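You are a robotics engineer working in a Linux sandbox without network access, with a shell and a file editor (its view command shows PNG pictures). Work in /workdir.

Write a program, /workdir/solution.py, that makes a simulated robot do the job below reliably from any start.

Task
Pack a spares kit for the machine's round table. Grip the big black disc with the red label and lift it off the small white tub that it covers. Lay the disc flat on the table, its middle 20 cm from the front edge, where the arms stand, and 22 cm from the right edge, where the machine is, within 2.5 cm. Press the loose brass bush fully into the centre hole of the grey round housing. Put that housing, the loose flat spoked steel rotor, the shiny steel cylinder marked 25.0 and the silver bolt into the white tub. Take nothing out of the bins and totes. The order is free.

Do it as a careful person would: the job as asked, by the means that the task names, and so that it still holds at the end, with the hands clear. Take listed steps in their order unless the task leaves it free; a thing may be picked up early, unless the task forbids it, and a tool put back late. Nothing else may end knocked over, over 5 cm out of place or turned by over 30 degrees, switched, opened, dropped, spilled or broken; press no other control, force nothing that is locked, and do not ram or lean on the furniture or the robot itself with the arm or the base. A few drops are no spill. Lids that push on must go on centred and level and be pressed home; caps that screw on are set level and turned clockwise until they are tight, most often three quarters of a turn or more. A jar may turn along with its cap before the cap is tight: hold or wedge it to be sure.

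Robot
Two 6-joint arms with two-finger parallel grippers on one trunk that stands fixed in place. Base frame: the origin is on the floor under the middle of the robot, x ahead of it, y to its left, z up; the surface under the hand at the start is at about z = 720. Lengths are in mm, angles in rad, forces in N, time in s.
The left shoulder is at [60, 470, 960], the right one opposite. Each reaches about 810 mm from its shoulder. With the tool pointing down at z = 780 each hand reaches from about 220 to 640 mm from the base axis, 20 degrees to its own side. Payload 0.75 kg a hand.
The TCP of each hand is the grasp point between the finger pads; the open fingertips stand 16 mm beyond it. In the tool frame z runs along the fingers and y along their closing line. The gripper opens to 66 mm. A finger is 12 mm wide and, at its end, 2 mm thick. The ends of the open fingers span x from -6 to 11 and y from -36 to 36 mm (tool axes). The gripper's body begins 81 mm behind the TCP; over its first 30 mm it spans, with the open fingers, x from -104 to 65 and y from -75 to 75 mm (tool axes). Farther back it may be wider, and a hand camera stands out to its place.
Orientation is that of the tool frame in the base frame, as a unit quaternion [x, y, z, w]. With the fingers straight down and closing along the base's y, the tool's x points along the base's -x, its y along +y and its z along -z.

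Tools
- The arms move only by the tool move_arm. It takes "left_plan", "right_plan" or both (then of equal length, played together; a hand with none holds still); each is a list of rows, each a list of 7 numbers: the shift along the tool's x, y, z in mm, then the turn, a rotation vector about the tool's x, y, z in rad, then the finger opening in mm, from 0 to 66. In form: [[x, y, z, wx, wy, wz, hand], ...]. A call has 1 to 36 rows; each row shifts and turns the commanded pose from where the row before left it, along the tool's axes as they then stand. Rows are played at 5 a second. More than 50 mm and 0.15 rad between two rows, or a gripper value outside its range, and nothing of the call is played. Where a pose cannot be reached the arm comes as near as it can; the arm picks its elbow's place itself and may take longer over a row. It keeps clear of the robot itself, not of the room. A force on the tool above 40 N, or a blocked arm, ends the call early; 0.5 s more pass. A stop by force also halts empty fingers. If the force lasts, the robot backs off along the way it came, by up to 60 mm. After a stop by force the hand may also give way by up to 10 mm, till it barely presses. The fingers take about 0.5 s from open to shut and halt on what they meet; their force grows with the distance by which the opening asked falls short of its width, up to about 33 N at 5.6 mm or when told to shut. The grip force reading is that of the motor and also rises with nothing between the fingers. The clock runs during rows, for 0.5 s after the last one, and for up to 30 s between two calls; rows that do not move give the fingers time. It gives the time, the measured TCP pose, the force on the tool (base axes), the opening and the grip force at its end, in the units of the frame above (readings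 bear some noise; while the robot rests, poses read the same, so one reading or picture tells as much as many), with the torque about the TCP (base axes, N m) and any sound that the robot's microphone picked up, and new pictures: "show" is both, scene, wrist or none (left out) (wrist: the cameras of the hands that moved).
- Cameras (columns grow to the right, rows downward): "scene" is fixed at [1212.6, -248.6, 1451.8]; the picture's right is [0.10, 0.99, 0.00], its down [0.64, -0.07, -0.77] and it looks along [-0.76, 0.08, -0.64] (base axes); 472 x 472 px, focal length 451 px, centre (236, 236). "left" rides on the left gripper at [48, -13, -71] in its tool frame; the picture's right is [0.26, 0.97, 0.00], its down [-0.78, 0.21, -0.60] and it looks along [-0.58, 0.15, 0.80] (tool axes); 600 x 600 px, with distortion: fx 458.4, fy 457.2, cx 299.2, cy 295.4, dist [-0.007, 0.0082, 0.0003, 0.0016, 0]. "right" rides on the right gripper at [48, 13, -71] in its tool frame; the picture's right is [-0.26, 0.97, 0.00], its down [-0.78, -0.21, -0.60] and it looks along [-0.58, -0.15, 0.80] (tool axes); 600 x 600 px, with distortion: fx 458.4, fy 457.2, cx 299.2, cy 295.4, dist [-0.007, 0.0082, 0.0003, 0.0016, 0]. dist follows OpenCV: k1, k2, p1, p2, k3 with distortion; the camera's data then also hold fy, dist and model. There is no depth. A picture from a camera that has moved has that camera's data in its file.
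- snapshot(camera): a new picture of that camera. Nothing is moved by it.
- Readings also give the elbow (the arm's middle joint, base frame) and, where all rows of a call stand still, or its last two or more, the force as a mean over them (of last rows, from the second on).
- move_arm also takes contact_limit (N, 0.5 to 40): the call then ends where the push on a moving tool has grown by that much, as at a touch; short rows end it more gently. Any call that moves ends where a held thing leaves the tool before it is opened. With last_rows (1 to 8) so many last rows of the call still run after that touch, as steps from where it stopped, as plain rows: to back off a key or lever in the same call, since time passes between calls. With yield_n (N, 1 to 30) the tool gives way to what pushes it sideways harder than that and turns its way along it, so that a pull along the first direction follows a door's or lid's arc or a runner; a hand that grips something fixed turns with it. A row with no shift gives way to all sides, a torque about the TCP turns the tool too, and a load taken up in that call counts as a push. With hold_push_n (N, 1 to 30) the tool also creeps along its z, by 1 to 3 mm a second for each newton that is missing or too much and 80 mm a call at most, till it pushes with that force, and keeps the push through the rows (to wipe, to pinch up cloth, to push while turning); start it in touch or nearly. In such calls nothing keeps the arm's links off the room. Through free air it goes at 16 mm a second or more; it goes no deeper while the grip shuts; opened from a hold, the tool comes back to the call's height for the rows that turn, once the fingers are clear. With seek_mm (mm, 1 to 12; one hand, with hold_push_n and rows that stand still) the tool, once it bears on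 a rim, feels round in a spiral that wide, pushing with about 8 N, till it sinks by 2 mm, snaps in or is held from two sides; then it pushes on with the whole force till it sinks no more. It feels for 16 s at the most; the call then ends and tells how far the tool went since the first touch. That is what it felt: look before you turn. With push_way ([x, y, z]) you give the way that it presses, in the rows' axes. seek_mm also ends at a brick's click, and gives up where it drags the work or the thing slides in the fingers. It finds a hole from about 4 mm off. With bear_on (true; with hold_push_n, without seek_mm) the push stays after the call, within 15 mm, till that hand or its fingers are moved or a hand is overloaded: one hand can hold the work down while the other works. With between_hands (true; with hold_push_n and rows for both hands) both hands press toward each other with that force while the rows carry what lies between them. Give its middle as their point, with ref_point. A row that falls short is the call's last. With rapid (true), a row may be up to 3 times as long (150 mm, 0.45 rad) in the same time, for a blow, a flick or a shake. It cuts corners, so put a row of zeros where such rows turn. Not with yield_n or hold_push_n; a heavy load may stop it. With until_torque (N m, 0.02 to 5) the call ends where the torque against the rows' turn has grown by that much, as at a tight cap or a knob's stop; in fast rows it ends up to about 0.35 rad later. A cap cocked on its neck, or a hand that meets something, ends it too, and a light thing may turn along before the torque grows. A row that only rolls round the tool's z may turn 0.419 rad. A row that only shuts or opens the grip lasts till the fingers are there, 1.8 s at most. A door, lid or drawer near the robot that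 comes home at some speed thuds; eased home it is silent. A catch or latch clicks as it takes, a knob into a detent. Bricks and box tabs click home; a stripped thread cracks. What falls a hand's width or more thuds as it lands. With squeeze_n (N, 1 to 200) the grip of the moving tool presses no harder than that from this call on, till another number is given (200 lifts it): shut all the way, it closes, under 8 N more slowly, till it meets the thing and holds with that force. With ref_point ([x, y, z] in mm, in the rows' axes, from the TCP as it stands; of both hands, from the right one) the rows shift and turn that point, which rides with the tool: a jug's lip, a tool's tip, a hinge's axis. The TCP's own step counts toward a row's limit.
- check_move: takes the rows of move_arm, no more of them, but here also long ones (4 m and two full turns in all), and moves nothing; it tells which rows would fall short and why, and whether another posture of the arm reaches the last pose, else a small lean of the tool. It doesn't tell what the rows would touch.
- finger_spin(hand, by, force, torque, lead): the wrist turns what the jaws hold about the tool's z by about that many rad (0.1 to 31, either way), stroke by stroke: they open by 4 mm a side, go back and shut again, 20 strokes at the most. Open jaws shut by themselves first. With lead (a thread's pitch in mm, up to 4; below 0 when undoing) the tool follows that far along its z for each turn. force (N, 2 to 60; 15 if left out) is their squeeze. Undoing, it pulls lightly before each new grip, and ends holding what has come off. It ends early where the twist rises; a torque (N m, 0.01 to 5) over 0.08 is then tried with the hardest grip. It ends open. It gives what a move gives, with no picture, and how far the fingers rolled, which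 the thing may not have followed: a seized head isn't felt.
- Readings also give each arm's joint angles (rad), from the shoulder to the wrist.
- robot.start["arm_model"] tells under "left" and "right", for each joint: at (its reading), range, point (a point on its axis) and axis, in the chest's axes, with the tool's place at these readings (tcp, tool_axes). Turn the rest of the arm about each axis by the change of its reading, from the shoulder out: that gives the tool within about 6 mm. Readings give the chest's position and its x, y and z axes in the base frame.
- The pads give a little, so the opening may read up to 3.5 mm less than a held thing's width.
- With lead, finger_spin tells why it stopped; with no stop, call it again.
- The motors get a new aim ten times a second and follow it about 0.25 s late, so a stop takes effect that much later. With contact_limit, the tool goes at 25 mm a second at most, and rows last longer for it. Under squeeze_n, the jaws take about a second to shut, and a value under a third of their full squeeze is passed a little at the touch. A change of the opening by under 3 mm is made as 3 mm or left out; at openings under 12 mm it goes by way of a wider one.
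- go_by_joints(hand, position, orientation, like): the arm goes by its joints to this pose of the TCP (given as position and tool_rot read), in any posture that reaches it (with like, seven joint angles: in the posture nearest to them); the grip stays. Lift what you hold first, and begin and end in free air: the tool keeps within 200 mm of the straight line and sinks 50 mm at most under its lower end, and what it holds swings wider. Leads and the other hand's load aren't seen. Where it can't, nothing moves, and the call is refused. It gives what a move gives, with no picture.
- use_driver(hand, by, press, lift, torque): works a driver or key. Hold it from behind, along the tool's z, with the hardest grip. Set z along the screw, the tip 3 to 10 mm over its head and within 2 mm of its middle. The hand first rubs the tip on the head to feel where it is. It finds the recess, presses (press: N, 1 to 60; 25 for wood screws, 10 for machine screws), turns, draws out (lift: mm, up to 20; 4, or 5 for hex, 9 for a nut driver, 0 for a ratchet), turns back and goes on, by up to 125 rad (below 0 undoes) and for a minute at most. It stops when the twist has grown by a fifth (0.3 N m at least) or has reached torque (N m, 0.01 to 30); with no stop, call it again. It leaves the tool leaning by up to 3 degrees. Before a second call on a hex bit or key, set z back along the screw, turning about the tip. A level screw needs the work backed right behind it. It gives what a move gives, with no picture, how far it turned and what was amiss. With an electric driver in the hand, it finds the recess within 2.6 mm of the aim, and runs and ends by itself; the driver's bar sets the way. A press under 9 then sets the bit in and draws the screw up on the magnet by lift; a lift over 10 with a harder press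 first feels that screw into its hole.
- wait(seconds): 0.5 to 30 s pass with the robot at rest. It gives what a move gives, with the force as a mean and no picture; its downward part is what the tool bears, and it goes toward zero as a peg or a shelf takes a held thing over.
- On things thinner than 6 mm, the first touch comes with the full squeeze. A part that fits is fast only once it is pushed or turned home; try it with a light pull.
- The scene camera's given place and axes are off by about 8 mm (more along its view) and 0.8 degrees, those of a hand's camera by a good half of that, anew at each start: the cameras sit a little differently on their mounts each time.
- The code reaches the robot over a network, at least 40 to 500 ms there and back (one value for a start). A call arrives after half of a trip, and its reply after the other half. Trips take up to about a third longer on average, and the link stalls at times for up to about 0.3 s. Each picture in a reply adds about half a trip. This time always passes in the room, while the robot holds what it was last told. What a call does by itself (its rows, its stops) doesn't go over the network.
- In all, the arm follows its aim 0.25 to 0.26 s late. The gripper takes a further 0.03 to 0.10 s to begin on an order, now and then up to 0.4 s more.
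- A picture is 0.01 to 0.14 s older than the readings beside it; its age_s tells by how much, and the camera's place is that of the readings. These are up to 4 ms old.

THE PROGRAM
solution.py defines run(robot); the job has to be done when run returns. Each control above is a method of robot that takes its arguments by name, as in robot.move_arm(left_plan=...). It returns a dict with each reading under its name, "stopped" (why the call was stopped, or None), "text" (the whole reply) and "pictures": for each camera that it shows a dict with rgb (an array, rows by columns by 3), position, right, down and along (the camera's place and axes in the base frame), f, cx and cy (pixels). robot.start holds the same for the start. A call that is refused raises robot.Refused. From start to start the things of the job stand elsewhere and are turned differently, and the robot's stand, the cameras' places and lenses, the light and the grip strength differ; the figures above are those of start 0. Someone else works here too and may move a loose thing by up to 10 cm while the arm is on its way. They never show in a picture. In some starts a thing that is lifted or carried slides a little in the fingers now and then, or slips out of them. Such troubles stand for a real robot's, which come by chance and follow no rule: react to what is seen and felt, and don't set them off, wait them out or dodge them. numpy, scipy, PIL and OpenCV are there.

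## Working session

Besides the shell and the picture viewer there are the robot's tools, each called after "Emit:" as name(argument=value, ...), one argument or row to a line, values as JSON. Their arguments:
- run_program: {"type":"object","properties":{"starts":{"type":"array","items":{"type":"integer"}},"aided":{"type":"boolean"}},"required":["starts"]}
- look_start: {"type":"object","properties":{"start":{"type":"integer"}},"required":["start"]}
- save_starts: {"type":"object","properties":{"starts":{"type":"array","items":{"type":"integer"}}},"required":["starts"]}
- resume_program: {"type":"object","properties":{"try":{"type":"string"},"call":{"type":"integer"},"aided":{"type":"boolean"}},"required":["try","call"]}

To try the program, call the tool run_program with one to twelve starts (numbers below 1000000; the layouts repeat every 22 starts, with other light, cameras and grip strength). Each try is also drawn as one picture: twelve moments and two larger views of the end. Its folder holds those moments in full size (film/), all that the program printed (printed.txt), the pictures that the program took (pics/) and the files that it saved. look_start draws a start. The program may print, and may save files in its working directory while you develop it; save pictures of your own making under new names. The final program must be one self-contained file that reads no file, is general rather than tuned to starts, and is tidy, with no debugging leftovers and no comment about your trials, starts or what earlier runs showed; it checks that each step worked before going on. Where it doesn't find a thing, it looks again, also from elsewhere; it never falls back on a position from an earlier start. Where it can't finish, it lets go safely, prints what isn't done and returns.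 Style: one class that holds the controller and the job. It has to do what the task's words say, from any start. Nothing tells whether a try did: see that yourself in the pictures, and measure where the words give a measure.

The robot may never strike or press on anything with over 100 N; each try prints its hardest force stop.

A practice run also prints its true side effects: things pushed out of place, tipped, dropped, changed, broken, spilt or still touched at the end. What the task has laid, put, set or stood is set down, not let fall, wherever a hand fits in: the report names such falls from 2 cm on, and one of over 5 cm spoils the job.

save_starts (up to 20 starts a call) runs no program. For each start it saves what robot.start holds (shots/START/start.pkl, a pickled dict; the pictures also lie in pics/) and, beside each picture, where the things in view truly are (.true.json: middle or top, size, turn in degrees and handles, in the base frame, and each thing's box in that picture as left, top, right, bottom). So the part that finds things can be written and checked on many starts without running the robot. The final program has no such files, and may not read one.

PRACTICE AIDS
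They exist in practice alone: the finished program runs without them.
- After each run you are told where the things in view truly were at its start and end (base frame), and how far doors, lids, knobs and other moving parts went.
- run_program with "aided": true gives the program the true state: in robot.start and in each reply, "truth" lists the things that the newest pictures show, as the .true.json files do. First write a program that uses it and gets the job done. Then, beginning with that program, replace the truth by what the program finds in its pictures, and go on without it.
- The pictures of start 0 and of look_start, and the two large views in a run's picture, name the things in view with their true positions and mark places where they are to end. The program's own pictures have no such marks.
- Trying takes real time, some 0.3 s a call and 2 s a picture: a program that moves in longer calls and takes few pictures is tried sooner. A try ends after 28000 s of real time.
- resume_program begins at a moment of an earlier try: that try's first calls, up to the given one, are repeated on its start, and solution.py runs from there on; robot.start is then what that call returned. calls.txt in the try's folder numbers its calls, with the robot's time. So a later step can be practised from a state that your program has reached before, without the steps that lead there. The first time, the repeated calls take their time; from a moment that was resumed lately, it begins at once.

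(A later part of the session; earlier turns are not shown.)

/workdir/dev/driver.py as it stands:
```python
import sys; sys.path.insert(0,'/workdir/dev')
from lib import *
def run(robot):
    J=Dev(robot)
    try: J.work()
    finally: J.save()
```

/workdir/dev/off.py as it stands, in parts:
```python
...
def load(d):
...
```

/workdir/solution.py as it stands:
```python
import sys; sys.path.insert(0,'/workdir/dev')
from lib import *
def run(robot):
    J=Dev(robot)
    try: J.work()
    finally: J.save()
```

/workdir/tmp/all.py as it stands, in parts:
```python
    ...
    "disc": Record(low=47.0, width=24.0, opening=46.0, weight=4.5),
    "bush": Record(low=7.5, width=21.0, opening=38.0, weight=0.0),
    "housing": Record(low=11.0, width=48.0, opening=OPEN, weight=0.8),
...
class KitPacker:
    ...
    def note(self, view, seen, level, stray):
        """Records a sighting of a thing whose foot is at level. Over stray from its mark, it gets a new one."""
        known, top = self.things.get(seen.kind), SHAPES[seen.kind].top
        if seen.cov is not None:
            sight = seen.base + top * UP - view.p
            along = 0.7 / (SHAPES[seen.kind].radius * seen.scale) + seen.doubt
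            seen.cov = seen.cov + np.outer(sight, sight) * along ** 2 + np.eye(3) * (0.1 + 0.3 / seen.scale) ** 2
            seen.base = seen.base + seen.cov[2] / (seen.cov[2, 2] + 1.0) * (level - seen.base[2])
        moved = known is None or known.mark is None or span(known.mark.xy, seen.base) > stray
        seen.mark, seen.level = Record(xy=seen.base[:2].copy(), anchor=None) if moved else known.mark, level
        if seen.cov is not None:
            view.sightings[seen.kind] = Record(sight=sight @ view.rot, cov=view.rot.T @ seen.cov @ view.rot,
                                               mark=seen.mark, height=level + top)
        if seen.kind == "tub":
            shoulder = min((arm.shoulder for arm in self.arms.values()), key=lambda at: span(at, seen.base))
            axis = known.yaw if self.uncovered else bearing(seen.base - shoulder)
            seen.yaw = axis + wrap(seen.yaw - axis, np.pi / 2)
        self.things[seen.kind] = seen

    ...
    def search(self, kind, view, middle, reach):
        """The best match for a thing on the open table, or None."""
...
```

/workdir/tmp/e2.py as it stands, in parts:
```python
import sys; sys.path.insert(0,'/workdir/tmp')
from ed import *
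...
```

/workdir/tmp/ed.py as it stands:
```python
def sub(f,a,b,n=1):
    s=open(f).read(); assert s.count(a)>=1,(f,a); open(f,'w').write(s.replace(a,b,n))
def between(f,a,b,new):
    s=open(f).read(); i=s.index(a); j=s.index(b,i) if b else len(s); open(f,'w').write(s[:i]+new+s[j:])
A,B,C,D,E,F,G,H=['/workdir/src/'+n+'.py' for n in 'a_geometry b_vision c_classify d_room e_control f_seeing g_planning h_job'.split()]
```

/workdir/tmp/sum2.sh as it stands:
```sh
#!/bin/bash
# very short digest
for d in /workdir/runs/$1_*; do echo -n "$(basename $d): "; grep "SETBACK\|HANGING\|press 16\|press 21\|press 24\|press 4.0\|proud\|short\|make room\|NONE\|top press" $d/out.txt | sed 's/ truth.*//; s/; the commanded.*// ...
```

```bash
cd /workdir; for d in 036_start235 034_start224; do echo $d; sed -n '/grip bush/,/top press/p' runs/$d/out.txt | grep -v "^--\|->\|see housing" | cut -c1-135 | sed -n '1,24p'; done
```

```text
036_start235
[44] grip bush left lean 0.0 yaw -45.8 cost 0.0 draw [0. 0. 0.] []
[46]   mv r t 137.0 to [ 300. -420. 1000.] err [0.1 0.6 0.4] D 344 F [3.5, 0.3, 2.4] gap 65.9  
[47]   mv l t 141.9 to [407. 113. 834.] err [-0.4 -0.1 -0.8] D 504 F [0.6, -0.2, -1.4] gap 38.1  
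[48]   see bush [404.4 117.3 721.8] yaw -0 fit 1.00 view 1.00 truth ([411.0, 110.0, 726.0], 720.0, -90.0, 0)
[49]   mv l t 145.0 to [407. 114. 765.] err [-2.8  0.7 -1.8] D 496 F [-0.7, 0.8, -1.0] gap 38.1  
[50]   see bush [406.1 116.7 721.6] yaw -0 fit 0.56 view 1.00 truth ([411.0, 110.0, 726.0], 720.0, -90.0, 0)
[51]   mv l t 147.3 to [408. 114. 765.] err [-2.1 -0.7 -1. ] D 497 F [2.5, -2.4, -1.6] gap 38.1  
[52]   mv l t 149.6 to [408. 114. 745.] err [-0.2 -0.3  0.6] D 498 F [-9.0, 8.4, 0.7] gap 38.1  
[55]   mv l t 154.4 to [408. 114. 760.] err [-1.   1.  -1.7] D 497 F [4.7, -4.5, -1.7] gap 19.2 bush 
[56]   mv l t 159.3 to [289.  66. 806.] err [-1.   0.5 -1.3] D 465 F [5.3, -10.0, -2.1] gap 19.2 bush 
[57]   see bush [286.1  70.3 783. ] yaw -0 fit 0.67 view 0.76 truth ([292.0, 62.0, 787.0], 780.0, -105.0, 0)
[57] rel [-1.8 -4.7 60.1]
[58]   mv l t 162.4 to [290.  66. 778.] err [ 0.  -0.4  1.2] D 465 F [0.5, -0.7, -1.8] gap 19.2 bush 
[59]   see bush [288.   70.4 759.2] yaw -0 fit 0.82 view 0.75 truth ([294.0, 66.0, 763.0], 757.0, -105.0, 0)
[59] rel [ 0.1 -0.2 37.5]
[60]   mv l t 166.3 to [291.  64. 762.] err [ 0.2  0.5 -0.7] D 467 F [2.3, -3.1, -3.1] gap 19.2 bush 
[61]   press 4.0 [290.7  65.1 761.4] [-0.4, -0.2, 12.4]
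[63]   see bush [288.5  69.9 744.5] yaw -0 fit 0.88 view 0.75 truth ([295.0, 66.0, 748.0], 742.0, -105.0, 0)
[63] rel [ 0.1 -0.  23.3]
[64]   press 16.0 [291.1  65.  760.7] [0.3, -2.4, 17.6]
[66]   see bush [287.2  71.1 744.1] yaw -0 fit 0.78 view 0.75 truth ([294.0, 67.0, 748.0], 741.0, -105.0, 1)
[66] rel [-0.7  0.8 23.3]
[67]   mv l t 177.6 to [291.  64. 773.] err [-0.1  1.  -2.3] D 469 F [0.0, -1.8, -4.0] gap 19.2 bush 
[68]   see bush [288.7  70.1 752. ] yaw 0 fit 0.80 view 0.75 truth ([295.0, 66.0, 757.0], 751.0, -105.0, 1)
034_start224
[44] grip bush left lean 10.0 yaw -50.27 cost 1.64 draw [0. 0. 0.] []
[46]   mv r t 131.7 to [ 300. -420. 1000.] err [-1.8 -1.7  1.8] D 343 F [3.2, 0.9, 2.0] gap 66.0  
[47]   mv l t 137.2 to [393.  70. 834.] err [ 0.8 -0.2 -0.5] D 492 F [4.5, -6.1, -1.8] gap 38.1  
[48]   see bush [400.3  60.3 721.7] yaw -0 fit 0.96 view 1.00 truth ([411.0, 60.0, 726.0], 720.0, -90.0, 0)
[49]   mv l t 140.1 to [400.  61. 766.] err [ 0.5 -0.7 -0.6] D 498 F [1.4, -2.7, -2.0] gap 38.1  
[50]   see bush [401.8  59.9 723.7] yaw -0 fit 0.87 view 1.00 truth ([411.0, 60.0, 726.0], 720.0, -90.0, 0)
[51]   mv l t 142.8 to [403.  58. 746.] err [-0.6 -0.2  0.2] D 502 F [3.3, -4.9, -1.1] gap 38.1  
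[54]   mv l t 147.4 to [403.  58. 760.] err [-0.1 -0.6  0.4] D 502 F [2.7, -3.8, -2.4] gap 19.0 bush 
[55]   mv l t 152.4 to [323. -49. 807.] err [ 0.4  0.8 -0.8] D 549 F [1.5, -3.1, -1.2] gap 19.0 bush 
[56]   see bush [322.3 -45.9 783. ] yaw -0 fit 0.94 view 0.76 truth ([333.0, -46.0, 788.0], 781.0, -103.0, 0)
[56] rel [ 2.  -0.  61.7]
[57]   mv l t 155.4 to [323. -51. 779.] err [-0.5  0.2 -1. ] D 548 F [3.8, -8.0, -2.2] gap 19.0 bush 
[58]   see bush [321.3 -47.2 756.4] yaw -0 fit 0.96 view 0.76 truth ([330.0, -46.0, 761.0], 754.0, -103.0, 0)
[58] rel [-0.9  0.1 34.8]
[59]   mv l t 159.1 to [324. -52. 765.] err [ 1.1 -1.3  1.3] D 551 F [6.8, -15.4, -1.2] gap 19.0 bush 
[60]   press 4.0 [324.3 -52.2 764. ] [1.7, -0.5, 9.9]
[62]   see bush [323.  -48.5 742.7] yaw -0 fit 0.94 view 0.75 truth ([332.0, -47.0, 747.0], 741.0, -103.0, 0)
[62] rel [-0.1  0.1 21.4]
[63]   press 16.0 [323.1 -49.9 763.2] [-3.5, 10.3, 18.8]
[65]   see bush [321.9 -46.5 741.8] yaw 0 fit 0.94 view 0.76 truth ([330.0, -45.0, 747.0], 741.0, -104.0, 1)
[65] rel [ 0.1 -0.2 20.9]
[66]   mv l t 170.1 to [324. -51. 777.] err [-0.3 -0.5 -1.2] D 549 F [-2.8, 3.7, -3.0] gap 19.0 bush 
[67]   see bush [322.1 -47.6 754.5] yaw -0 fit 0.96 view 0.75 truth ([330.0, -45.0, 760.0], 754.0, -104.0, 0)
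[67] rel [ 0.2 -0.9 34. ]
```

```bash
cd /workdir; sed -n 1,22p src/a_geometry.py; cat > tmp/t65.py <<'EOF'
import re,sys,glob,numpy as np
V=lambda s: np.array(s.split(),float)
for d in sorted(glob.glob('/workdir/runs/03[0-24-9]*')):
    try: L=open(d+'/out.txt').read().split('\n')
    except: continue
    offs=[]; p=None; row=None; P=None
    for l in L:
        m=re.search(r'grip (bush) (\w+) lean (\S+)',l)
        if m: offs=[]; head=f'{d[-12:]} {m[2][0]} {m[3]:>4}'; first=True; gz=None; seen=[]
        m=re.search(r'mv . t \S+ to \[(.*?)\] err \[(.*?)\].*gap (\S+) ?(\w*)',l)
        if m:
            p=V(m[1])+V(m[2]); held=m[4]=='bush'
            if not m[4]: gz=p[2]
        m=re.search(r'see bush \[(.*?)\] .*truth \(\[(.*?)\], ([\d.]+), \S+, (\d+)',l)
        if m and not held and P is None: seen.append(V(m[1])[2])
        if m and held and p is not None: offs.append(p[2]-V(m[1])[2]); p=None
        if m and P is not None:
            print(head,'grip z %.1f'%gz,'seen',np.round(seen,1),'cam offs',np.round(offs[:3],1),'press %s z %.1f'%P,'foot',m[3],'tilt',m[4],'OK' if float(m[3])<740 else 'no'); P=None
        m=re.search(r'press (16|21|24)\.0 \[(.*?)\]',l)
        if m and first: P=(m[1],V(m[2])[2]); first=False
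        if 'press 4.0' in l: p=None
EOF
python3 tmp/t65.py
```

```text
"""Packs a spares kit: uncovers the tub, presses the bush into the housing and fills the tub.

The arms are soft and their readings are off by degrees, so everything is measured with the
hand cameras. The fingers' outline tells where a camera sits on its hand, the round parts on
the table tell the errors of the joints, and each grip is aimed anew from close by.
Lengths are in mm and angles in rad, in the base frame.
"""
from contextlib import suppress
from itertools import product
from types import SimpleNamespace as Record

import cv2
import numpy as np
from scipy.spatial.transform import Rotation

HANDS = ("left", "right")
JOINTS = [0, 1, 3, 4, 5, 6]
UP = np.array([0.0, 0.0, 1.0])
TABLE = 720.0
OPEN = 66.0
SEAT = 16.0  # how high the foot of the bush is over the table when it is pressed home

/030_start17 l  0.0 grip z 743.1 seen [716.2 718.8] cam offs [24.5 24.3] press 16 z 762.4 foot 737.0 tilt 2 OK
/030_start18 l  0.0 grip z 744.9 seen [716.9 721.7] cam offs [24.9 25.3] press 16 z 765.7 foot 741.0 tilt 2 no
/030_start18 l  0.0 grip z 743.0 seen [716.1 721.1] cam offs [23.9 23.2] press 16 z 760.3 foot 737.0 tilt 0 OK
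/030_start19 l  5.0 grip z 744.8 seen [717.6 721.3] cam offs [24.7 24.9] press 16 z 763.9 foot 739.0 tilt 1 OK
/030_start20 l  0.0 grip z 745.3 seen [717.4 722.5] cam offs [24.8 23.8] press 16 z 760.5 foot 737.0 tilt 0 OK
/030_start21 l 10.0 grip z 745.4 seen [718.3 721.3] cam offs [25.9 25.5] press 16 z 766.7 foot 742.0 tilt 2 no
/030_start21 l 10.0 grip z 745.3 seen [719.  721.4] cam offs [26.  26.2] press 16 z 762.9 foot 737.0 tilt 0 OK
/031_start17 l  0.0 grip z 744.4 seen [717.  719.9] cam offs [25.7 24.8] press 16 z 762.6 foot 737.0 tilt 0 OK
s/031_start3 l 10.0 grip z 746.4 seen [719.4 720.3] cam offs [26.2 25.7] press 16 z 761.5 foot 738.0 tilt 0 OK
s/031_start8 l  5.0 grip z 745.1 seen [719.5 721.7] cam offs [24.1 24.1] press 16 z 766.0 foot 742.0 tilt 2 no
s/032_start0 r 10.0 grip z 745.6 seen [717.6 720.5] cam offs [25.1 24.9 24.8] press 16 z 766.5 foot 741.0 tilt 3 no
/032_start18 l  0.0 grip z 744.2 seen [717.9 721.5] cam offs [23.8 24. ] press 16 z 760.4 foot 737.0 tilt 1 OK
/032_start19 l  0.0 grip z 744.3 seen [716.6 719.2] cam offs [24.7 23.9] press 16 z 762.4 foot 738.0 tilt 0 OK
/032_start21 l 10.0 grip z 745.2 seen [719.5 720.9] cam offs [23.9 24.9] press 16 z 761.7 foot 737.0 tilt 0 OK
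034_start220 r 10.0 grip z 746.6 seen [718.6 720.9] cam offs [25.5 24.6] press 16 z 762.0 foot 737.0 tilt 1 OK
034_start221 l 10.0 grip z 745.5 seen [717.7 719.7] cam offs [25.3 24.7 24.7] press 16 z 762.4 foot 737.0 tilt 1 OK
034_start222 l  0.0 grip z 743.1 seen [716.8 719.8] cam offs [24.7 24.2] press 16 z 761.0 foot 737.0 tilt 0 OK
034_start223 l 10.0 grip z 745.2 seen [719.3 719.6] cam offs [24.9 24.8] press 16 z 761.8 foot 737.0 tilt 1 OK
034_start224 l 10.0 grip z 746.2 seen [721.7 723.7] cam offs [23.2 21.6] press 16 z 763.2 foot 741.0 tilt 1 no
034_start224 l 10.0 grip z 745.3 seen [717.7 720.1] cam offs [24.9 24.7] press 16 z 762.1 foot 738.0 tilt 1 OK
034_start225 l  0.0 grip z 744.6 seen [718.3 723.3] cam offs [23.7 24.7 24. ] press 16 z 762.3 foot 737.0 tilt 1 OK
034_start226 l  5.0 grip z 745.2 seen [716.9 720.4] cam offs [23.5 24.2] press 16 z 762.3 foot 737.0 tilt 6 OK
034_start227 l 10.0 grip z 745.0 seen [718.1 720.8] cam offs [24.2 23. ] press 16 z 765.0 foot 744.0 tilt 1 no
034_start227 l 10.0 grip z 745.7 seen [716.5 719.4] cam offs [26.3 25.9 26.2] press 16 z 761.7 foot 737.0 tilt 2 OK
035_start228 l  5.0 grip z 744.9 seen [717.8 720.4] cam offs [22.8 23.2] press 16 z 761.7 foot 737.0 tilt 0 OK
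035_start229 r  5.0 grip z 744.5 seen [718.2 720.7] cam offs [23.7 23.2] press 16 z 763.0 foot 738.0 tilt 1 OK
035_start230 l 10.0 grip z 745.9 seen [716.7 721.7] cam offs [25.2 26. ] press 16 z 761.6 foot 737.0 tilt 3 OK
035_start231 l 10.0 grip z 745.2 seen [723.1 724.6] cam offs [21.8 20.5] press 16 z 762.5 foot 740.0 tilt 2 no
035_start231 l 10.0 grip z 746.4 seen [719.7 720. ] cam offs [26.  25.8 26.2] press 16 z 761.0 foot 737.0 tilt 0 OK
035_start232 l  0.0 grip z 745.1 seen [718.1 720.4] cam offs [25.8 24.6 25.3] press 16 z 761.3 foot 737.0 tilt 1 OK
035_start233 l 10.0 grip z 745.3 seen [719.6 720.2] cam offs [24.9 24.9 25. ] press 16 z 763.9 foot 739.0 tilt 11 OK
035_start233 l  5.0 grip z 746.3 seen [716.3 719.7] cam offs [26.7 27.3] press 16 z 763.4 foot 737.0 tilt 1 OK
035_start234 l  0.0 grip z 744.5 seen [717.3 720.9] cam offs [24.6 24.4] press 16 z 764.0 foot 740.0 tilt 5 no
036_start235 l  0.0 grip z 745.6 seen [721.8 721.6] cam offs [21.7 20. ] press 16 z 760.7 foot 741.0 tilt 1 no
036_start235 l  0.0 grip z 743.5 seen [717.2 719.8] cam offs [24.4 24.1] press 16 z 761.7 foot 738.0 tilt 1 OK
036_start236 l  0.0 grip z 745.2 seen [719.1 721. ] cam offs [23.7 23.2] press 16 z 760.4 foot 738.0 tilt 1 OK
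036_start237 l  0.0 grip z 743.1 seen [718.  719.5] cam offs [23.9 23.7] press 16 z 761.6 foot 738.0 tilt 1 OK
036_start238 l  0.0 grip z 745.3 seen [718.  722.4] cam offs [25.1 24.7] press 16 z 762.1 foot 737.0 tilt 2 OK
036_start239 l  5.0 grip z 743.7 seen [715.5 720. ] cam offs [22.9 23.8] press 16 z 763.3 foot 738.0 tilt 4 OK
036_start240 l  0.0 grip z 746.0 seen [717.8 720.6] cam offs [24.9 24.8] press 16 z 763.0 foot 739.0 tilt 0 OK
036_start241 l 10.0 grip z 746.6 seen [717.8 721. ] cam offs [25.6 25.4 26. ] press 16 z 762.3 foot 740.0 tilt 1 no
```

```bash
cd /workdir; cat > tmp/e3.py <<'EOF'
import sys; sys.path.insert(0,'/workdir/tmp')
from ed import *
sub(F,'''            seen.base = seen.base + seen.cov[2] / (seen.cov[2, 2] + 1.0) * (level - seen.base[2])
''','''            slack = 9.0 if seen.kind == "bush" else 1.0  # the bush's grip needs its height as the hand sees it
            seen.base = seen.base + seen.cov[2] / (seen.cov[2, 2] + slack) * (level - seen.base[2])
''')
sub(E,'Record(low=7.5,','Record(low=8.0,')
EOF
python3 tmp/e3.py; cp dev/driver.py solution.py
```

```text
(no output)
```

Emit:
run_program(
  starts=[238,231,235,224,220],
  aided=true,
)

```text
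start 238: the program ran to its end; ended at 549 s after 217 calls; force stops 0; side effects: none; picture: runs/037_start238/film.png
truly, at the start (base frame, mm): disc middle [440.0, -74.0, 773.0], turned -90.0 degrees; tall housing middle [271.0, 45.0, 735.0], turned 178.0 degrees; rotor middle [277.0, 163.0, 726.0], turned -58.0 degrees; weighing tub middle [440.0, -74.0, 750.0], turned -90.0 degrees; setting master middle [606.0, 95.0, 732.0], turned 27.0 degrees; bolt middle [243.0, -250.0, 729.0], turned -151.0 degrees; brass bush middle [330.0, 86.0, 726.0], turned -90.0 degrees; parts scale tare button middle [294.0, 351.0, 739.0], slid to -0.0 (shut 0.0, open 2.0)
truly, at the end (base frame, mm): disc middle [428.0, -274.0, 748.0], turned -108.0 degrees; stores table top [420.0, -50.0, 720.0], turned -90.0 degrees; tall housing middle [427.0, -49.0, 739.0], turned -103.0 degrees; rotor middle [430.0, -90.0, 758.0], turned -59.0 degrees; weighing tub middle [429.0, -72.0, 750.0], turned -92.0 degrees; setting master middle [433.0, -96.0, 736.0], turned 48.0 degrees; parts scale tare button middle [294.0, 351.0, 739.0], slid to -0.0 (shut 0.0, open 2.0); parts scale middle [380.0, 406.0, 729.0], turned -90.0 degrees
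truly, parts that move: parts scale tare button slides from 0 (shut) to 2 (open) mm: -0 at the start, -0 to -0 on the way, -0 at the end
Setback: the right arm was stopped in row 32 (right hand): the held thing left the tool; the commanded pose is now the measured one
Setback: the left arm was stopped in row 8 (left hand): the held thing left the tool; the commanded pose is now the measured one
The kit is packed.

start 231: the program ran to its end; ended at 539 s after 227 calls; force stops 0; side effects: none; picture: runs/037_start231/film.png
truly, at the start (base frame, mm): disc middle [490.0, -127.0, 773.0], turned -90.0 degrees; tall housing middle [355.0, -24.0, 735.0], turned -179.0 degrees; rotor middle [357.0, 189.0, 726.0], turned 91.0 degrees; weighing tub middle [490.0, -127.0, 750.0], turned -90.0 degrees; setting master middle [500.0, 200.0, 732.0], turned -89.0 degrees; bolt middle [350.0, -171.0, 729.0], turned 166.0 degrees; brass bush middle [380.0, 33.0, 726.0], turned -90.0 degrees; parts scale tare button middle [344.0, 298.0, 739.0], slid to -0.0 (shut 0.0, open 2.0); parts scale middle [430.0, 353.0, 729.0], turned -90.0 degrees
truly, at the end (base frame, mm): disc middle [470.0, -330.0, 748.0], turned -116.0 degrees; stores table top [470.0, -100.0, 720.0], turned -90.0 degrees; tall housing middle [502.0, -137.0, 739.0], turned 120.0 degrees; rotor middle [459.0, -132.0, 755.0], turned 10.0 degrees; weighing tub middle [479.0, -133.0, 750.0], turned -93.0 degrees; parts scale tare button middle [344.0, 298.0, 739.0], slid to -0.0 (shut 0.0, open 2.0); parts scale middle [430.0, 353.0, 729.0], turned -90.0 degrees; brass bush middle [502.0, -137.0, 747.0], turned -141.0 degrees
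truly, parts that move: parts scale tare button slides from 0 (shut) to 2 (open) mm: -0 at the start, -0 to -0 on the way, -0 at the end
Setback: the right arm was stopped in row 7 (right hand): the held thing left the tool; the commanded pose is now the measured one
Setback: the disc lies off its place
The kit is packed.

start 235: the program ran to its end; ended at 530 s after 221 calls; force stops 0; side effects: none; picture: runs/037_start235/film.png
truly, at the start (base frame, mm): disc middle [521.0, -50.0, 773.0], turned -90.0 degrees; stores table top [370.0, -100.0, 720.0], turned -90.0 degrees; tall housing middle [294.0, 66.0, 735.0], turned -10.0 degrees; rotor middle [390.0, 250.0, 726.0], turned -50.0 degrees; weighing tub middle [521.0, -50.0, 750.0], turned -90.0 degrees; setting master middle [543.0, 226.0, 732.0], turned -140.0 degrees; bolt middle [362.0, -172.0, 729.0], turned -120.0 degrees; brass bush middle [411.0, 110.0, 726.0], turned -90.0 degrees; parts scale tare button middle [375.0, 375.0, 739.0], slid to -0.0 (shut 0.0, open 2.0)
truly, at the end (base frame, mm): disc middle [371.0, -331.0, 748.0], turned -155.0 degrees; stores table top [370.0, -100.0, 720.0], turned -90.0 degrees; tall housing middle [541.0, -59.0, 739.0], turned -41.0 degrees; rotor middle [503.0, -49.0, 758.0], turned -150.0 degrees; weighing tub middle [519.0, -53.0, 750.0], turned -98.0 degrees; setting master middle [497.0, -45.0, 736.0], turned -165.0 degrees; bolt middle [535.0, -19.0, 733.0], turned 172.0 degrees; parts scale tare button middle [375.0, 375.0, 739.0], slid to -0.0 (shut 0.0, open 2.0); parts scale middle [461.0, 430.0, 729.0], turned -90.0 degrees
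truly, parts that move: parts scale tare button slides from 0 (shut) to 2 (open) mm: -0 at the start, -0 to -0 on the way, -0 at the end
The kit is packed.

start 224: the program ran to its end; ended at 542 s after 242 calls; force stops 0; side effects: none; picture: runs/037_start224/film.png
truly, at the start (base frame, mm): disc middle [521.0, -100.0, 773.0], turned -90.0 degrees; tall housing middle [331.0, -46.0, 735.0], turned 0.0 degrees; rotor middle [524.0, 228.0, 726.0], turned -132.0 degrees; weighing tub middle [521.0, -100.0, 750.0], turned -90.0 degrees; setting master middle [595.0, 80.0, 732.0], turned -111.0 degrees; bolt middle [290.0, -208.0, 729.0], turned 26.0 degrees; brass bush middle [411.0, 60.0, 726.0], turned -90.0 degrees; parts scale tare button middle [375.0, 325.0, 739.0], slid to -0.0 (shut 0.0, open 2.0); parts scale middle [461.0, 380.0, 729.0], turned -90.0 degrees
truly, at the end (base frame, mm): disc middle [424.0, -376.0, 748.0], turned -146.0 degrees; tall housing middle [543.0, -105.0, 739.0], turned -68.0 degrees; rotor middle [500.0, -99.0, 755.0], turned 126.0 degrees; weighing tub middle [518.0, -103.0, 750.0], turned -91.0 degrees; setting master middle [495.0, -99.0, 736.0], turned -104.0 degrees; bolt middle [532.0, -69.0, 733.0], turned -4.0 degrees; parts scale tare button middle [375.0, 325.0, 739.0], slid to -0.0 (shut 0.0, open 2.0); parts scale middle [461.0, 380.0, 729.0], turned -90.0 degrees
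truly, parts that move: parts scale tare button slides from 0 (shut) to 2 (open) mm: -0 at the start, -0 to -0 on the way, -0 at the end
The kit is packed.

start 220: the program ran to its end; ended at 522 s after 213 calls; force stops 0; side effects: none; picture: runs/037_start220/film.png
truly, at the start (base frame, mm): disc middle [540.0, -162.0, 773.0], turned -90.0 degrees; tall housing middle [369.0, -25.0, 735.0], turned -38.0 degrees; rotor middle [528.0, 176.0, 726.0], turned -57.0 degrees; weighing tub middle [540.0, -162.0, 750.0], turned -90.0 degrees; setting master middle [475.0, 62.0, 732.0], turned -155.0 degrees; bolt middle [365.0, -327.0, 729.0], turned 2.0 degrees; brass bush middle [430.0, -2.0, 726.0], turned -90.0 degrees; parts scale tare button middle [394.0, 263.0, 739.0], slid to -0.0 (shut 0.0, open 2.0); parts scale middle [480.0, 318.0, 729.0], turned -90.0 degrees
truly, at the end (base frame, mm): disc middle [526.0, -373.0, 748.0], turned -111.0 degrees; stores table top [520.0, -150.0, 720.0], turned -90.0 degrees; tall housing middle [560.0, -167.0, 739.0], turned -104.0 degrees; rotor middle [518.0, -159.0, 755.0], turned -123.0 degrees; weighing tub middle [536.0, -164.0, 750.0], turned -91.0 degrees; setting master middle [513.0, -160.0, 736.0], turned 142.0 degrees; parts scale tare button middle [394.0, 263.0, 739.0], slid to -0.0 (shut 0.0, open 2.0); parts scale middle [480.0, 318.0, 729.0], turned -90.0 degrees; brass bush middle [560.0, -167.0, 747.0], turned -150.0 degrees
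truly, parts that move: parts scale tare button slides from 0 (shut) to 2 (open) mm: -0 at the start, -0 to -0 on the way, -0 at the end
The kit is packed.
```

```bash
cd /workdir; bash tmp/sum2.sh 037 | cut -c1-400; python3 tmp/t65.py | grep 037_; grep -n -B6 -A16 "SETBACK the right" runs/037_start231/out.txt | cut -c1-170; grep -n -B8 -A6 "SETBACK the disc" runs/037_start231/out.txt | cut -c1-170
```

```text
037_start220: t P tp [-3.8 -5.4 -1.3] pr1.05F tp [-3.2 -4. 1.1] pr-0.06T s6 s-0 s5 s2 

037_start224: t t P t t t t P21 H tp [-2.7 4. 1.5] pr0.45T s2 s0 s1 s0 

037_start231: t P tp [-3. 3.8 1.4] pr0.45T [88] SETBACK the held thing left the tool s2 s2 s-0 s-0 [202] no-disc [204] no-disc [206] SETBACK the disc lies off its place 

037_start235: t P H tp [-0.7 0.4 1.8] pr1.56F tp [-0.3 0.4 0.5] pr0.27T s1 [126] no-cylinder s4 s0 s2 

037_start238: [35] SETBACK the held thing left the tool t t P tp [-0. -3. 3.5] pr0.14T s3 s8 s0 [173] SETBACK the left arm was stopped in row 8 (left hand): the held thing left the tool s3 

037_start220 r 10.0 grip z 746.7 seen [717.9 720.4] cam offs [26. 25.] press 16 z 761.6 foot 737.0 tilt 3 OK
037_start224 l 10.0 grip z 747.3 seen [721.2 723.6] cam offs [23.4 22.8 22.9] press 16 z 764.6 foot 742.0 tilt 1 no
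037_start231 l 10.0 grip z 747.5 seen [722.7 724.7] cam offs [23.4 23. ] press 16 z 762.8 foot 738.0 tilt 1 OK
037_start235 l  0.0 grip z 746.4 seen [721.9 722.2] cam offs [21.6 20.6] press 16 z 761.0 foot 740.0 tilt 0 no
037_start238 l  0.0 grip z 745.8 seen [717.9 721.6] cam offs [24.9 24.9 25.7] press 16 z 762.1 foot 738.0 tilt 1 OK
86-[80]   see bolt [ 354.3 -166.6  720. ] yaw 168 fit 0.85 view 1.00 truth ([350.0, -171.0, 729.0], 720.0, 166.0, 0)
87-[80]       -> [ 354.3 -166.6  720. ]
88-[81]   mv r t 207.6 to [ 359. -168.  775.] err [-2.  -2.1 -0.8] D 415 F [-4.7, -3.5, -2.8] gap 28.1  
89-[82]   mv r t 209.6 to [ 361. -168.  760.] err [ 1.2 -1.9 -0.2] D 417 F [2.6, 2.3, -2.0] gap 28.1  
90-[83]   mv r t 211.9 to [ 362. -168.  740.] err [-0.7 -3.1 -0.1] D 417 F [-6.4, -6.5, -1.7] gap 28.1  
91-[84]   mv r t 213.8 to [ 362. -168.  740.] err [-1.4 -1.5 -1. ] D 418 F [-4.0, -3.5, -2.9] gap 28.1  
92:[88] SETBACK the right arm was stopped in row 7 (right hand): the held thing left the tool; the commanded pose is now the measured one
93-[91]   mv r t 225.0 to [ 362. -169.  805.] err [-1.  -1.4  0.8] D 419 F [-6.7, -5.6, -2.7] gap 11.9  
94-[93]   mv r t 231.4 to [ 331. -168.  924.] err [-1.3 -1.  -1.3] D 497 F [-6.3, -6.9, -3.9] gap 66.0  
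95-[94]   see bolt [ 357.6 -168.2  720. ] yaw 177 fit 1.06 view 1.00 truth ([353.0, -170.0, 727.0], 713.0, 173.0, 60)
96-[94]       -> [ 357.6 -169.4  720. ]
97-[94] grip bolt right lean 5.0 yaw -2.84 cost 3.64 draw [0. 0. 0.] []
98-[96]   mv r t 237.7 to [ 359. -170.  814.] err [ 0.2  0.4 -1.1] D 417 F [2.3, 2.4, -2.0] gap 28.1  
99-[97]   see bolt [ 358.9 -168.9  720. ] yaw 177 fit 0.85 view 1.00 truth ([353.0, -170.0, 727.0], 713.0, 173.0, 60)
100-[97]       -> [ 358.9 -168.9  720. ]
101-[98]   mv r t 240.9 to [ 364. -169.  772.] err [ 1.3 -0.7  1.3] D 416 F [1.1, 1.3, -2.0] gap 28.1  
102-[99]   mv r t 242.8 to [ 365. -169.  757.] err [ 0.3 -0.  -0.4] D 417 F [6.6, 6.4, -1.8] gap 28.1  
103-[100]   mv r t 245.2 to [ 367. -169.  737.] err [-0.4 -0.5  1.4] D 419 F [2.6, 2.5, 2.8] gap 27.4  
104-[103]   mv r t 250.1 to [ 368. -168.  752.] err [0.2 0.5 0.3] D 419 F [3.3, 2.9, -3.2] gap 8.6 bolt 
105-[104]   mv r t 255.1 to [ 464. -134.  813.] err [-0.3 -0.4 -0.4] D 515 F [2.3, 1.1, -3.2] gap 8.6 bolt 
106-[105]   see tub [ 480.9 -136.6  719.3] yaw 1 fit 0.89 view 0.48 truth ([477.0, -140.0, 750.0], 720.0, -90.0, 0)
107-[105]       -> [ 481.8 -136.2  719.8]
108-[106]   mv r t 258.2 to [ 503. -106.  811.] err [-1.5  0.7 -0.6] D 530 F [3.6, 2.4, -2.6] gap 8.6 bolt 
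208-[200] in tub rotor [-18.8   0.7  27. ] 0.83
209-[201]   mv r t 486.7 to [ 454. -323.  963.] err [-1.8  0.8 -0.3] D 523 F [-11.7, -3.9, -4.7] gap 66.0  
210-[202]   see disc NONE truth ([376.0, -318.0, 748.0], 720.0, -110.0, 0)
211-[203]   mv r t 490.5 to [ 444. -341. 1013.] err [ 0.3  1.8 -0.4] D 519 F [2.5, 0.9, -0.6] gap 66.0  
212-[204]   see disc NONE truth ([376.0, -318.0, 748.0], 720.0, -110.0, 0)
213-[205]   mv r t 496.0 to [ 439. -295. 1009.] err [ 1.1 -0.4 -1.2] D 514 F [2.8, 1.3, -2.8] gap 66.0  
214-[206]   see disc [ 382.1 -323.2  718.7] yaw 0 fit 1.00 view 0.70 truth ([376.0, -318.0, 748.0], 720.0, -110.0, 0)
215-[206]       -> [ 382.2 -323.1  719.9]
216:[206] SETBACK the disc lies off its place
217-[207]   mv r t 498.4 to [ 440. -295. 1008.] err [-0.  -0.1  0.2] D 514 F [4.0, 0.9, 0.0] gap 66.0  
218-[207] grip disc right lean 0.0 yaw 24.52 cost 0.0 draw [0. 0. 0.] []
219-[209]   mv r t 503.7 to [ 385. -322.  854.] err [ 0.9 -0.7  1.8] D 370 F [0.5, 0.5, -2.6] gap 45.9  
220-[210]   see disc [ 383.9 -319.5  718.7] yaw 0 fit 1.00 view 0.44 truth ([376.0, -318.0, 748.0], 720.0, -110.0, 0)
221-[210]       -> [ 382.8 -319.7  719.7]
222-[211]   mv r t 506.3 to [ 386. -318.  819.] err [0.9 0.2 0.5] D 364 F [-5.0, -1.4, -0.9] gap 45.9  
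```

```bash
cd /workdir; python3 - <<'EOF'
import pickle,numpy as np
for d in ('037_start231','037_start238'):
    L=pickle.load(open(f'runs/{d}/log.pkl','rb')); last={}
    for i,(n,k,r) in enumerate(L):
        for t in r.get('truth') or []:
            if t['name'] in('disc',) and 'centre' in t:
                c=t['centre']
                if t['name'] not in last or np.linalg.norm(np.subtract(c,last[t['name']][1]))>3: print(d,i,n,t['name'],c,t.get('tilt'),'prev seen at',last.get(t['name'],[None])[0])
                last[t['name']]=(i,c)
EOF
sed -n '/grip disc/,/grip bush/p' runs/037_start238/out.txt | cut -c1-160; grep -n "^\[\(3[0-9]\|4[0-4]\|7[6-9]\)\]" runs/037_start231/out.txt | cut -c1-150
```

```text
037_start231 0 start disc [490.0, -127.0, 773.0] 0 prev seen at None
037_start231 32 move_arm disc [477.0, -140.0, 773.0] 0 prev seen at 31
037_start231 33 move_arm disc [474.0, -141.0, 778.0] 1 prev seen at 32
037_start231 34 move_arm disc [475.0, -140.0, 784.0] 0 prev seen at 33
037_start231 35 move_arm disc [470.0, -334.0, 770.0] 0 prev seen at 34
037_start231 36 move_arm disc [471.0, -333.0, 748.0] 0 prev seen at 35
037_start231 79 move_arm disc [376.0, -318.0, 748.0] 0 prev seen at 78
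037_start231 216 move_arm disc [375.0, -318.0, 760.0] 0 prev seen at 215
037_start231 217 move_arm disc [470.0, -332.0, 768.0] 0 prev seen at 216
037_start231 218 move_arm disc [470.0, -330.0, 748.0] 0 prev seen at 217
037_start238 0 start disc [440.0, -74.0, 773.0] 0 prev seen at None
037_start238 32 move_arm disc [426.0, -89.0, 773.0] 0 prev seen at 31
037_start238 33 move_arm disc [426.0, -89.0, 780.0] 1 prev seen at 32
037_start238 34 move_arm disc [428.0, -274.0, 748.0] 0 prev seen at 33
[22] grip disc right lean 10.0 yaw 46.42 cost 0.95 draw [-13.8 -14.5   0. ] []
[24]   mv l t 86.9 to [ 300.  420. 1000.] err [0.2 0.6 0.4] D 342 F [3.3, -1.4, 0.9] gap 65.9  
[25]   mv r t 92.2 to [429. -82. 879.] err [-1.4  1.8  0.2] D 516 F [9.3, 11.0, 1.8] gap 45.9  
[26]   see disc [439.4 -74.  745.9] yaw -0 fit 1.00 view 0.43 truth ([440.0, -74.0, 773.0], 745.0, -90.0, 0)
[26]       -> [437.8 -73.9 745.1]
[27]   mv r t 95.0 to [434. -78. 845.] err [ 0.3 -1.   0.1] D 513 F [2.6, 1.8, -0.3] gap 45.9  
[28]   mv r t 97.1 to [436. -76. 830.] err [0.4 0.3 2. ] D 515 F [-2.4, -1.8, -0.7] gap 45.9  
[29]   mv r t 99.5 to [438. -73. 810.] err [1.2 0.2 0.7] D 516 F [10.3, 12.0, 2.5] gap 45.9  
[32]   mv r t 104.9 to [426. -88. 811.] err [-0.4 -0.7 -0.2] D 495 F [-4.2, -4.0, -2.0] gap 21.9 disc 
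[33]   mv r t 107.3 to [426. -88. 825.] err [-0.  -0.7 -7.2] D 499 F [11.2, 11.7, -8.2] gap 21.9 disc 
[35] SETBACK the right arm was stopped in row 32 (right hand): the held thing left the tool; the commanded pose is now the measured one
[38]   mv r t 120.4 to [ 430. -273.  820.] err [-0.4  0.3  1. ] D 384 F [5.9, 3.7, -1.1] gap 11.9  
[40]   mv r t 126.3 to [ 406. -260.  963.] err [-0.8 -0.9 -1.6] D 510 F [-5.5, -3.9, -4.3] gap 65.9  
[41]   see disc [ 426.  -273.2  719.7] yaw 0 fit 1.00 view 1.00 truth ([428.0, -274.0, 748.0], 720.0, -108.0, 0)
[41]       -> [ 426.  -273.2  720. ]
[42]   mv r t 128.9 to [ 403. -259.  963.] err [0.4 1.  1.6] D 508 F [2.9, 0.6, -1.0] gap 65.9  
[43]   see disc [ 426.  -272.9  719.7] yaw 0 fit 1.00 view 0.97 truth ([428.0, -274.0, 748.0], 720.0, -108.0, 0)
[43]       -> [ 426.  -272.9  720. ]
[44]   mv r t 132.7 to [ 358. -124.  964.] err [ 0.6 -1.5 -0.2] D 509 F [1.7, 2.5, -0.7] gap 65.9  
[45]   see tub [424.  -88.8 718.8] yaw 1 fit 1.00 view 1.00 truth ([426.0, -89.0, 750.0], 720.0, -90.0, 0)
[45]       -> [423.8 -89.  719.9]
[45] grip bush left lean 0.0 yaw -55.24 cost 0.49 draw [0. 0. 0.] []
31:[32]   mv r t 99.8 to [ 481. -138.  811.] err [ 1.9  0.7 -0.3] D 505 F [-1.3, -1.7, -0.8] gap 22.4 disc 
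32:[33]   mv r t 102.1 to [ 481. -138.  825.] err [ 0.3 -0.1 -8.8] D 507 F [10.9, 8.6, -10.5] gap 22.4 disc 
33:[34]   mv r t 104.2 to [ 481. -138.  825.] err [ 0.7  0.5 -3.1] D 506 F [11.0, 8.1, -7.9] gap 22.4 disc 
34:[35]   mv r t 111.2 to [ 478. -331.  806.] err [-0.  -1.   0.9] D 407 F [5.1, 1.2, -5.8] gap 22.4 disc 
35:[36]   mv r t 113.6 to [ 478. -331.  784.] err [ 0.4 -0.5  0.7] D 406 F [5.2, 1.0, -8.8] gap 22.4 disc 
36:[39]   mv r t 118.7 to [ 478. -332.  830.] err [-0.7 -0.4  2.7] D 409 F [-0.2, -1.4, -0.4] gap 46.2  
37:[41]   mv r t 123.9 to [ 457. -322.  963.] err [-0.5  0.1 -1.6] D 528 F [-5.2, -1.0, -3.3] gap 66.0  
38:[42]   see disc [ 474.9 -333.2  718.7] yaw 0 fit 1.00 view 0.90 truth ([471.0, -333.0, 748.0], 720.0, -110.0, 0)
39:[42]       -> [ 474.7 -333.1  719.9]
40:[43]   mv r t 127.5 to [ 411. -171.  964.] err [ 0.8 -0.1  2.8] D 514 F [2.2, 1.1, -0.2] gap 66.0  
41:[44]   see tub [ 482.1 -138.2  720. ] yaw 1 fit 0.99 view 1.00 truth ([477.0, -140.0, 750.0], 720.0, -90.0, 0)
42:[44]       -> [ 482.4 -138.3  720. ]
43:[44] grip bush left lean 10.0 yaw -68.31 cost 1.2 draw [0. 0. 0.] []
80:[76]   see bushed housing [354.8 -14.2 721.8] yaw -0 fit 0.88 view 0.82 truth ([350.0, -17.0, 735.0], 720.0, -179.0, 0)
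81:[76]       -> [355.3 -14.8 720.5]
82:[76] proud 0.45 True [736.0, 749.0]
83:[76] grip bolt right lean 5.0 yaw -13.94 cost 3.9 draw [0. 0. 0.] []
84:[78]   mv l t 199.8 to [ 300.  420. 1000.] err [-0.8 -0.7  1.4] D 344 F [2.1, -1.6, -1.1] gap 65.7  
85:[79]   mv r t 204.3 to [ 357. -171.  814.] err [-2.4 -1.5  0.1] D 414 F [-7.4, -6.4, -2.7] gap 28.1  
```

```bash
cd /workdir; cat > tmp/t66.py <<'EOF'
import pickle,numpy as np,glob,os,sys
N=('disc','tall housing','brass bush','setting master','rotor','bolt','weighing tub')
for d in sorted(glob.glob('runs/'+sys.argv[1])):
    if not os.path.exists(d+'/log.pkl'): continue
    L=pickle.load(open(f'{d}/log.pkl','rb')); last={}; out=[]; closed=-1
    for i,(n,k,r) in enumerate(L):
        if min(r['left_finger_gap'],r['right_finger_gap'])<60 and max(r['left_gripper_force'],r['right_gripper_force'])>10: closed=i
        for t in r.get('truth') or []:
            if t['name'] in N and 'centre' in t:
                c=np.array(t['centre'])
                if t['name'] in last:
                    j,b=last[t['name']]; dist=np.linalg.norm(c-b)
                    if 25<dist<130 and abs(c[2]-b[2])<2 and closed<j:
                        h=min(('left','right'),key=lambda h:np.linalg.norm(r[h+'_position']-b))
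                        out.append(f"{t['name']}@{j}-{i} t{r['t']:.0f} d{dist:.0f} hand {np.linalg.norm((r[h+'_position']-b)[:2]):.0f}/{r[h+'_position'][2]-720:.0f}")
                    if dist>130 and closed<j: continue
                last[t['name']]=(i,c)
    print(d[5:],out,flush=True)
EOF
python3 tmp/t66.py '03[0-7]*' | grep -v "\[\]"
```

```text
Traceback (most recent call last):
  File "/workdir/tmp/t66.py", line 7, in <module>
    if min(r['left_finger_gap'],r['right_finger_gap'])<60 and max(r['left_gripper_force'],r['right_gripper_force'])>10: closed=i
           ~^^^^^^^^^^^^^^^^^^^
KeyError: 'left_finger_gap'
```

```bash
cd /workdir; sed -i "s/        if min(r\['left_finger_gap'\]/        if 'left_finger_gap' not in r: continue\n        if min(r['left_finger_gap']/" tmp/t66.py; python3 tmp/t66.py '0[23][0-9]*' | grep -v "\[\]"
```

```text
025_start1 ['setting master@64-66 t207 d63 hand 84/41']
026_start8 ['bolt@94-95 t220 d99 hand 40/90']
027_start6 ['setting master@94-96 t222 d50 hand 72/43']
028_start14 ['setting master@158-160 t387 d98 hand 4/53']
029_start13 ['setting master@134-136 t348 d69 hand 1/50']
029_start16 ['bolt@81-83 t194 d52 hand 6/53']
030_start19 ['rotor@182-184 t418 d52 hand 4/39']
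031_start3 ['rotor@154-156 t367 d96 hand 6/37']
031_start8 ['rotor@205-207 t476 d99 hand 13/34']
032_start0 ['rotor@166-168 t383 d57 hand 7/36']
032_start19 ['setting master@47-49 t147 d60 hand 63/42']
034_start221 ['bolt@116-118 t275 d75 hand 13/54']
034_start222 ['rotor@176-178 t498 d92 hand 6/37']
034_start227 ['bolt@118-119 t265 d77 hand 65/50']
035_start228 ['bolt@87-88 t216 d80 hand 21/54']
035_start232 ['setting master@123-125 t287 d97 hand 9/45']
035_start233 ['tall housing@63-65 t169 d51 hand 65/41']
037_start231 ['disc@78-79 t204 d96 hand 194/94']
037_start235 ['setting master@123-125 t314 d78 hand 7/47']
```

```bash
cd /workdir; cat > tmp/t67.py <<'EOF'
import pickle,numpy as np,glob,os,sys,re
NAME={'disc':'disc','housing':'tall housing','bushed housing':'tall housing','bush':'brass bush','cylinder':'setting master','rotor':'rotor','bolt':'bolt','tub':'weighing tub'}
for d in sorted(glob.glob('runs/'+sys.argv[1])):
    if not os.path.exists(d+'/log.pkl'): continue
    t=open(d+'/out.txt').read()
    ms=list(re.finditer(r'\[(\d+)\] SETBACK the (\w+) arm was stopped in row (\d+).*left the tool',t))
    if not ms: continue
    L=pickle.load(open(f'{d}/log.pkl','rb'))
    for m in ms:
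        i=int(m[1])-1; h=m[2]; kind=re.findall(r'grip (.*?) (?:left|right) lean',t[:m.start()])[-1]
        j=i-1
        while L[j][2].get(h+'_finger_gap',0)<62 and not (L[j][0]=='move_arm' and L[j][1].get(h+'_plan',[[0]*7])[-1][6]>0): j-=1
        g=L[j+2][2]; r=L[i][2]; p0=np.array(g[h+'_position']); p=np.array(r[h+'_position'])
        tr=[x for x in (L[i+2][2].get('truth') or []) if x['name']==NAME[kind] and x['centre'][0]<700]
        print(d[5:],kind,'dt %.1f'%(r['t']-g['t']),'moved',(p-p0).round(),'->',[(x['centre'],x['tilt']) for x in tr[:1]])
EOF
python3 tmp/t67.py '0[23][0-9]*'
```

```text
025_start8 cylinder dt 6.1 moved [ 54. -58.  62.] -> [([312.0, -3.0, 732.0], 0)]
025_start8 cylinder dt 2.4 moved [-2.  1. 17.] -> [([311.0, -4.0, 732.0], 0)]
025_start8 rotor dt 5.5 moved [ 68. -70.  52.] -> [([308.0, -6.0, 726.0], 0)]
027_start6 bushed housing dt 5.5 moved [ 65. -54.  33.] -> [([381.0, -56.0, 735.0], 0)]
028_start6 bushed housing dt 4.8 moved [-23. -91.  19.] -> [([352.0, 25.0, 735.0], 0)]
028_start6 rotor dt 7.5 moved [ 127. -104.   74.] -> [([444.0, -101.0, 726.0], 0)]
029_start15 rotor dt 4.4 moved [14. -9. 34.] -> [([302.0, 11.0, 726.0], 0)]
030_start19 bolt dt 5.3 moved [-2. 30. 53.] -> [([368.0, -78.0, 728.0], 60)]
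030_start19 cylinder dt 5.0 moved [  3.  -2. 101.] -> [([268.0, 59.0, 732.0], 0)]
030_start21 bushed housing dt 2.5 moved [ 0.  1. 14.] -> [([338.0, -10.0, 735.0], 0)]
031_start8 rotor dt 5.8 moved [  1. -19.  74.] -> [([404.0, -4.0, 726.0], 0)]
031_start8 rotor dt 1.9 moved [-1. -1. 16.] -> [([403.0, -6.0, 726.0], 0)]
032_start21 bolt dt 2.4 moved [ 0.  0. 14.] -> [([559.0, -240.0, 729.0], 0)]
034_start220 bolt dt 1.9 moved [ 1.  0. 12.] -> [([366.0, -329.0, 729.0], 0)]
034_start220 bolt dt 1.5 moved [3. 1. 9.] -> [([367.0, -333.0, 729.0], 0)]
034_start220 bolt dt 1.4 moved [2. 1. 7.] -> [([368.0, -334.0, 729.0], 0)]
034_start220 bolt dt 1.8 moved [ 0. -1. 10.] -> [([368.0, -336.0, 729.0], 0)]
034_start223 cylinder dt 5.7 moved [ 20. -31.  61.] -> [([399.0, -47.0, 732.0], 0)]
034_start223 rotor dt 6.2 moved [-105. -140.   18.] -> [([402.0, 96.0, 726.0], 0)]
034_start223 rotor dt 5.6 moved [-69. -93.  20.] -> [([345.0, 19.0, 726.0], 0)]
035_start228 cylinder dt 5.6 moved [-91. -98.  24.] -> [([418.0, 51.0, 732.0], 0)]
035_start233 cylinder dt 5.1 moved [ 14. -15.  61.] -> [([403.0, -62.0, 732.0], 0)]
035_start234 rotor dt 4.8 moved [-1. -1. 74.] -> [([261.0, 27.0, 726.0], 0)]
037_start231 bolt dt 2.4 moved [-0.  1. 15.] -> [([353.0, -170.0, 727.0], 60)]
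037_start238 disc dt 12.5 moved [ -12. -199.   -0.] -> [([428.0, -274.0, 748.0], 0)]
037_start238 rotor dt 5.4 moved [  7. -94.  19.] -> [([283.0, 129.0, 726.0], 0)]
```

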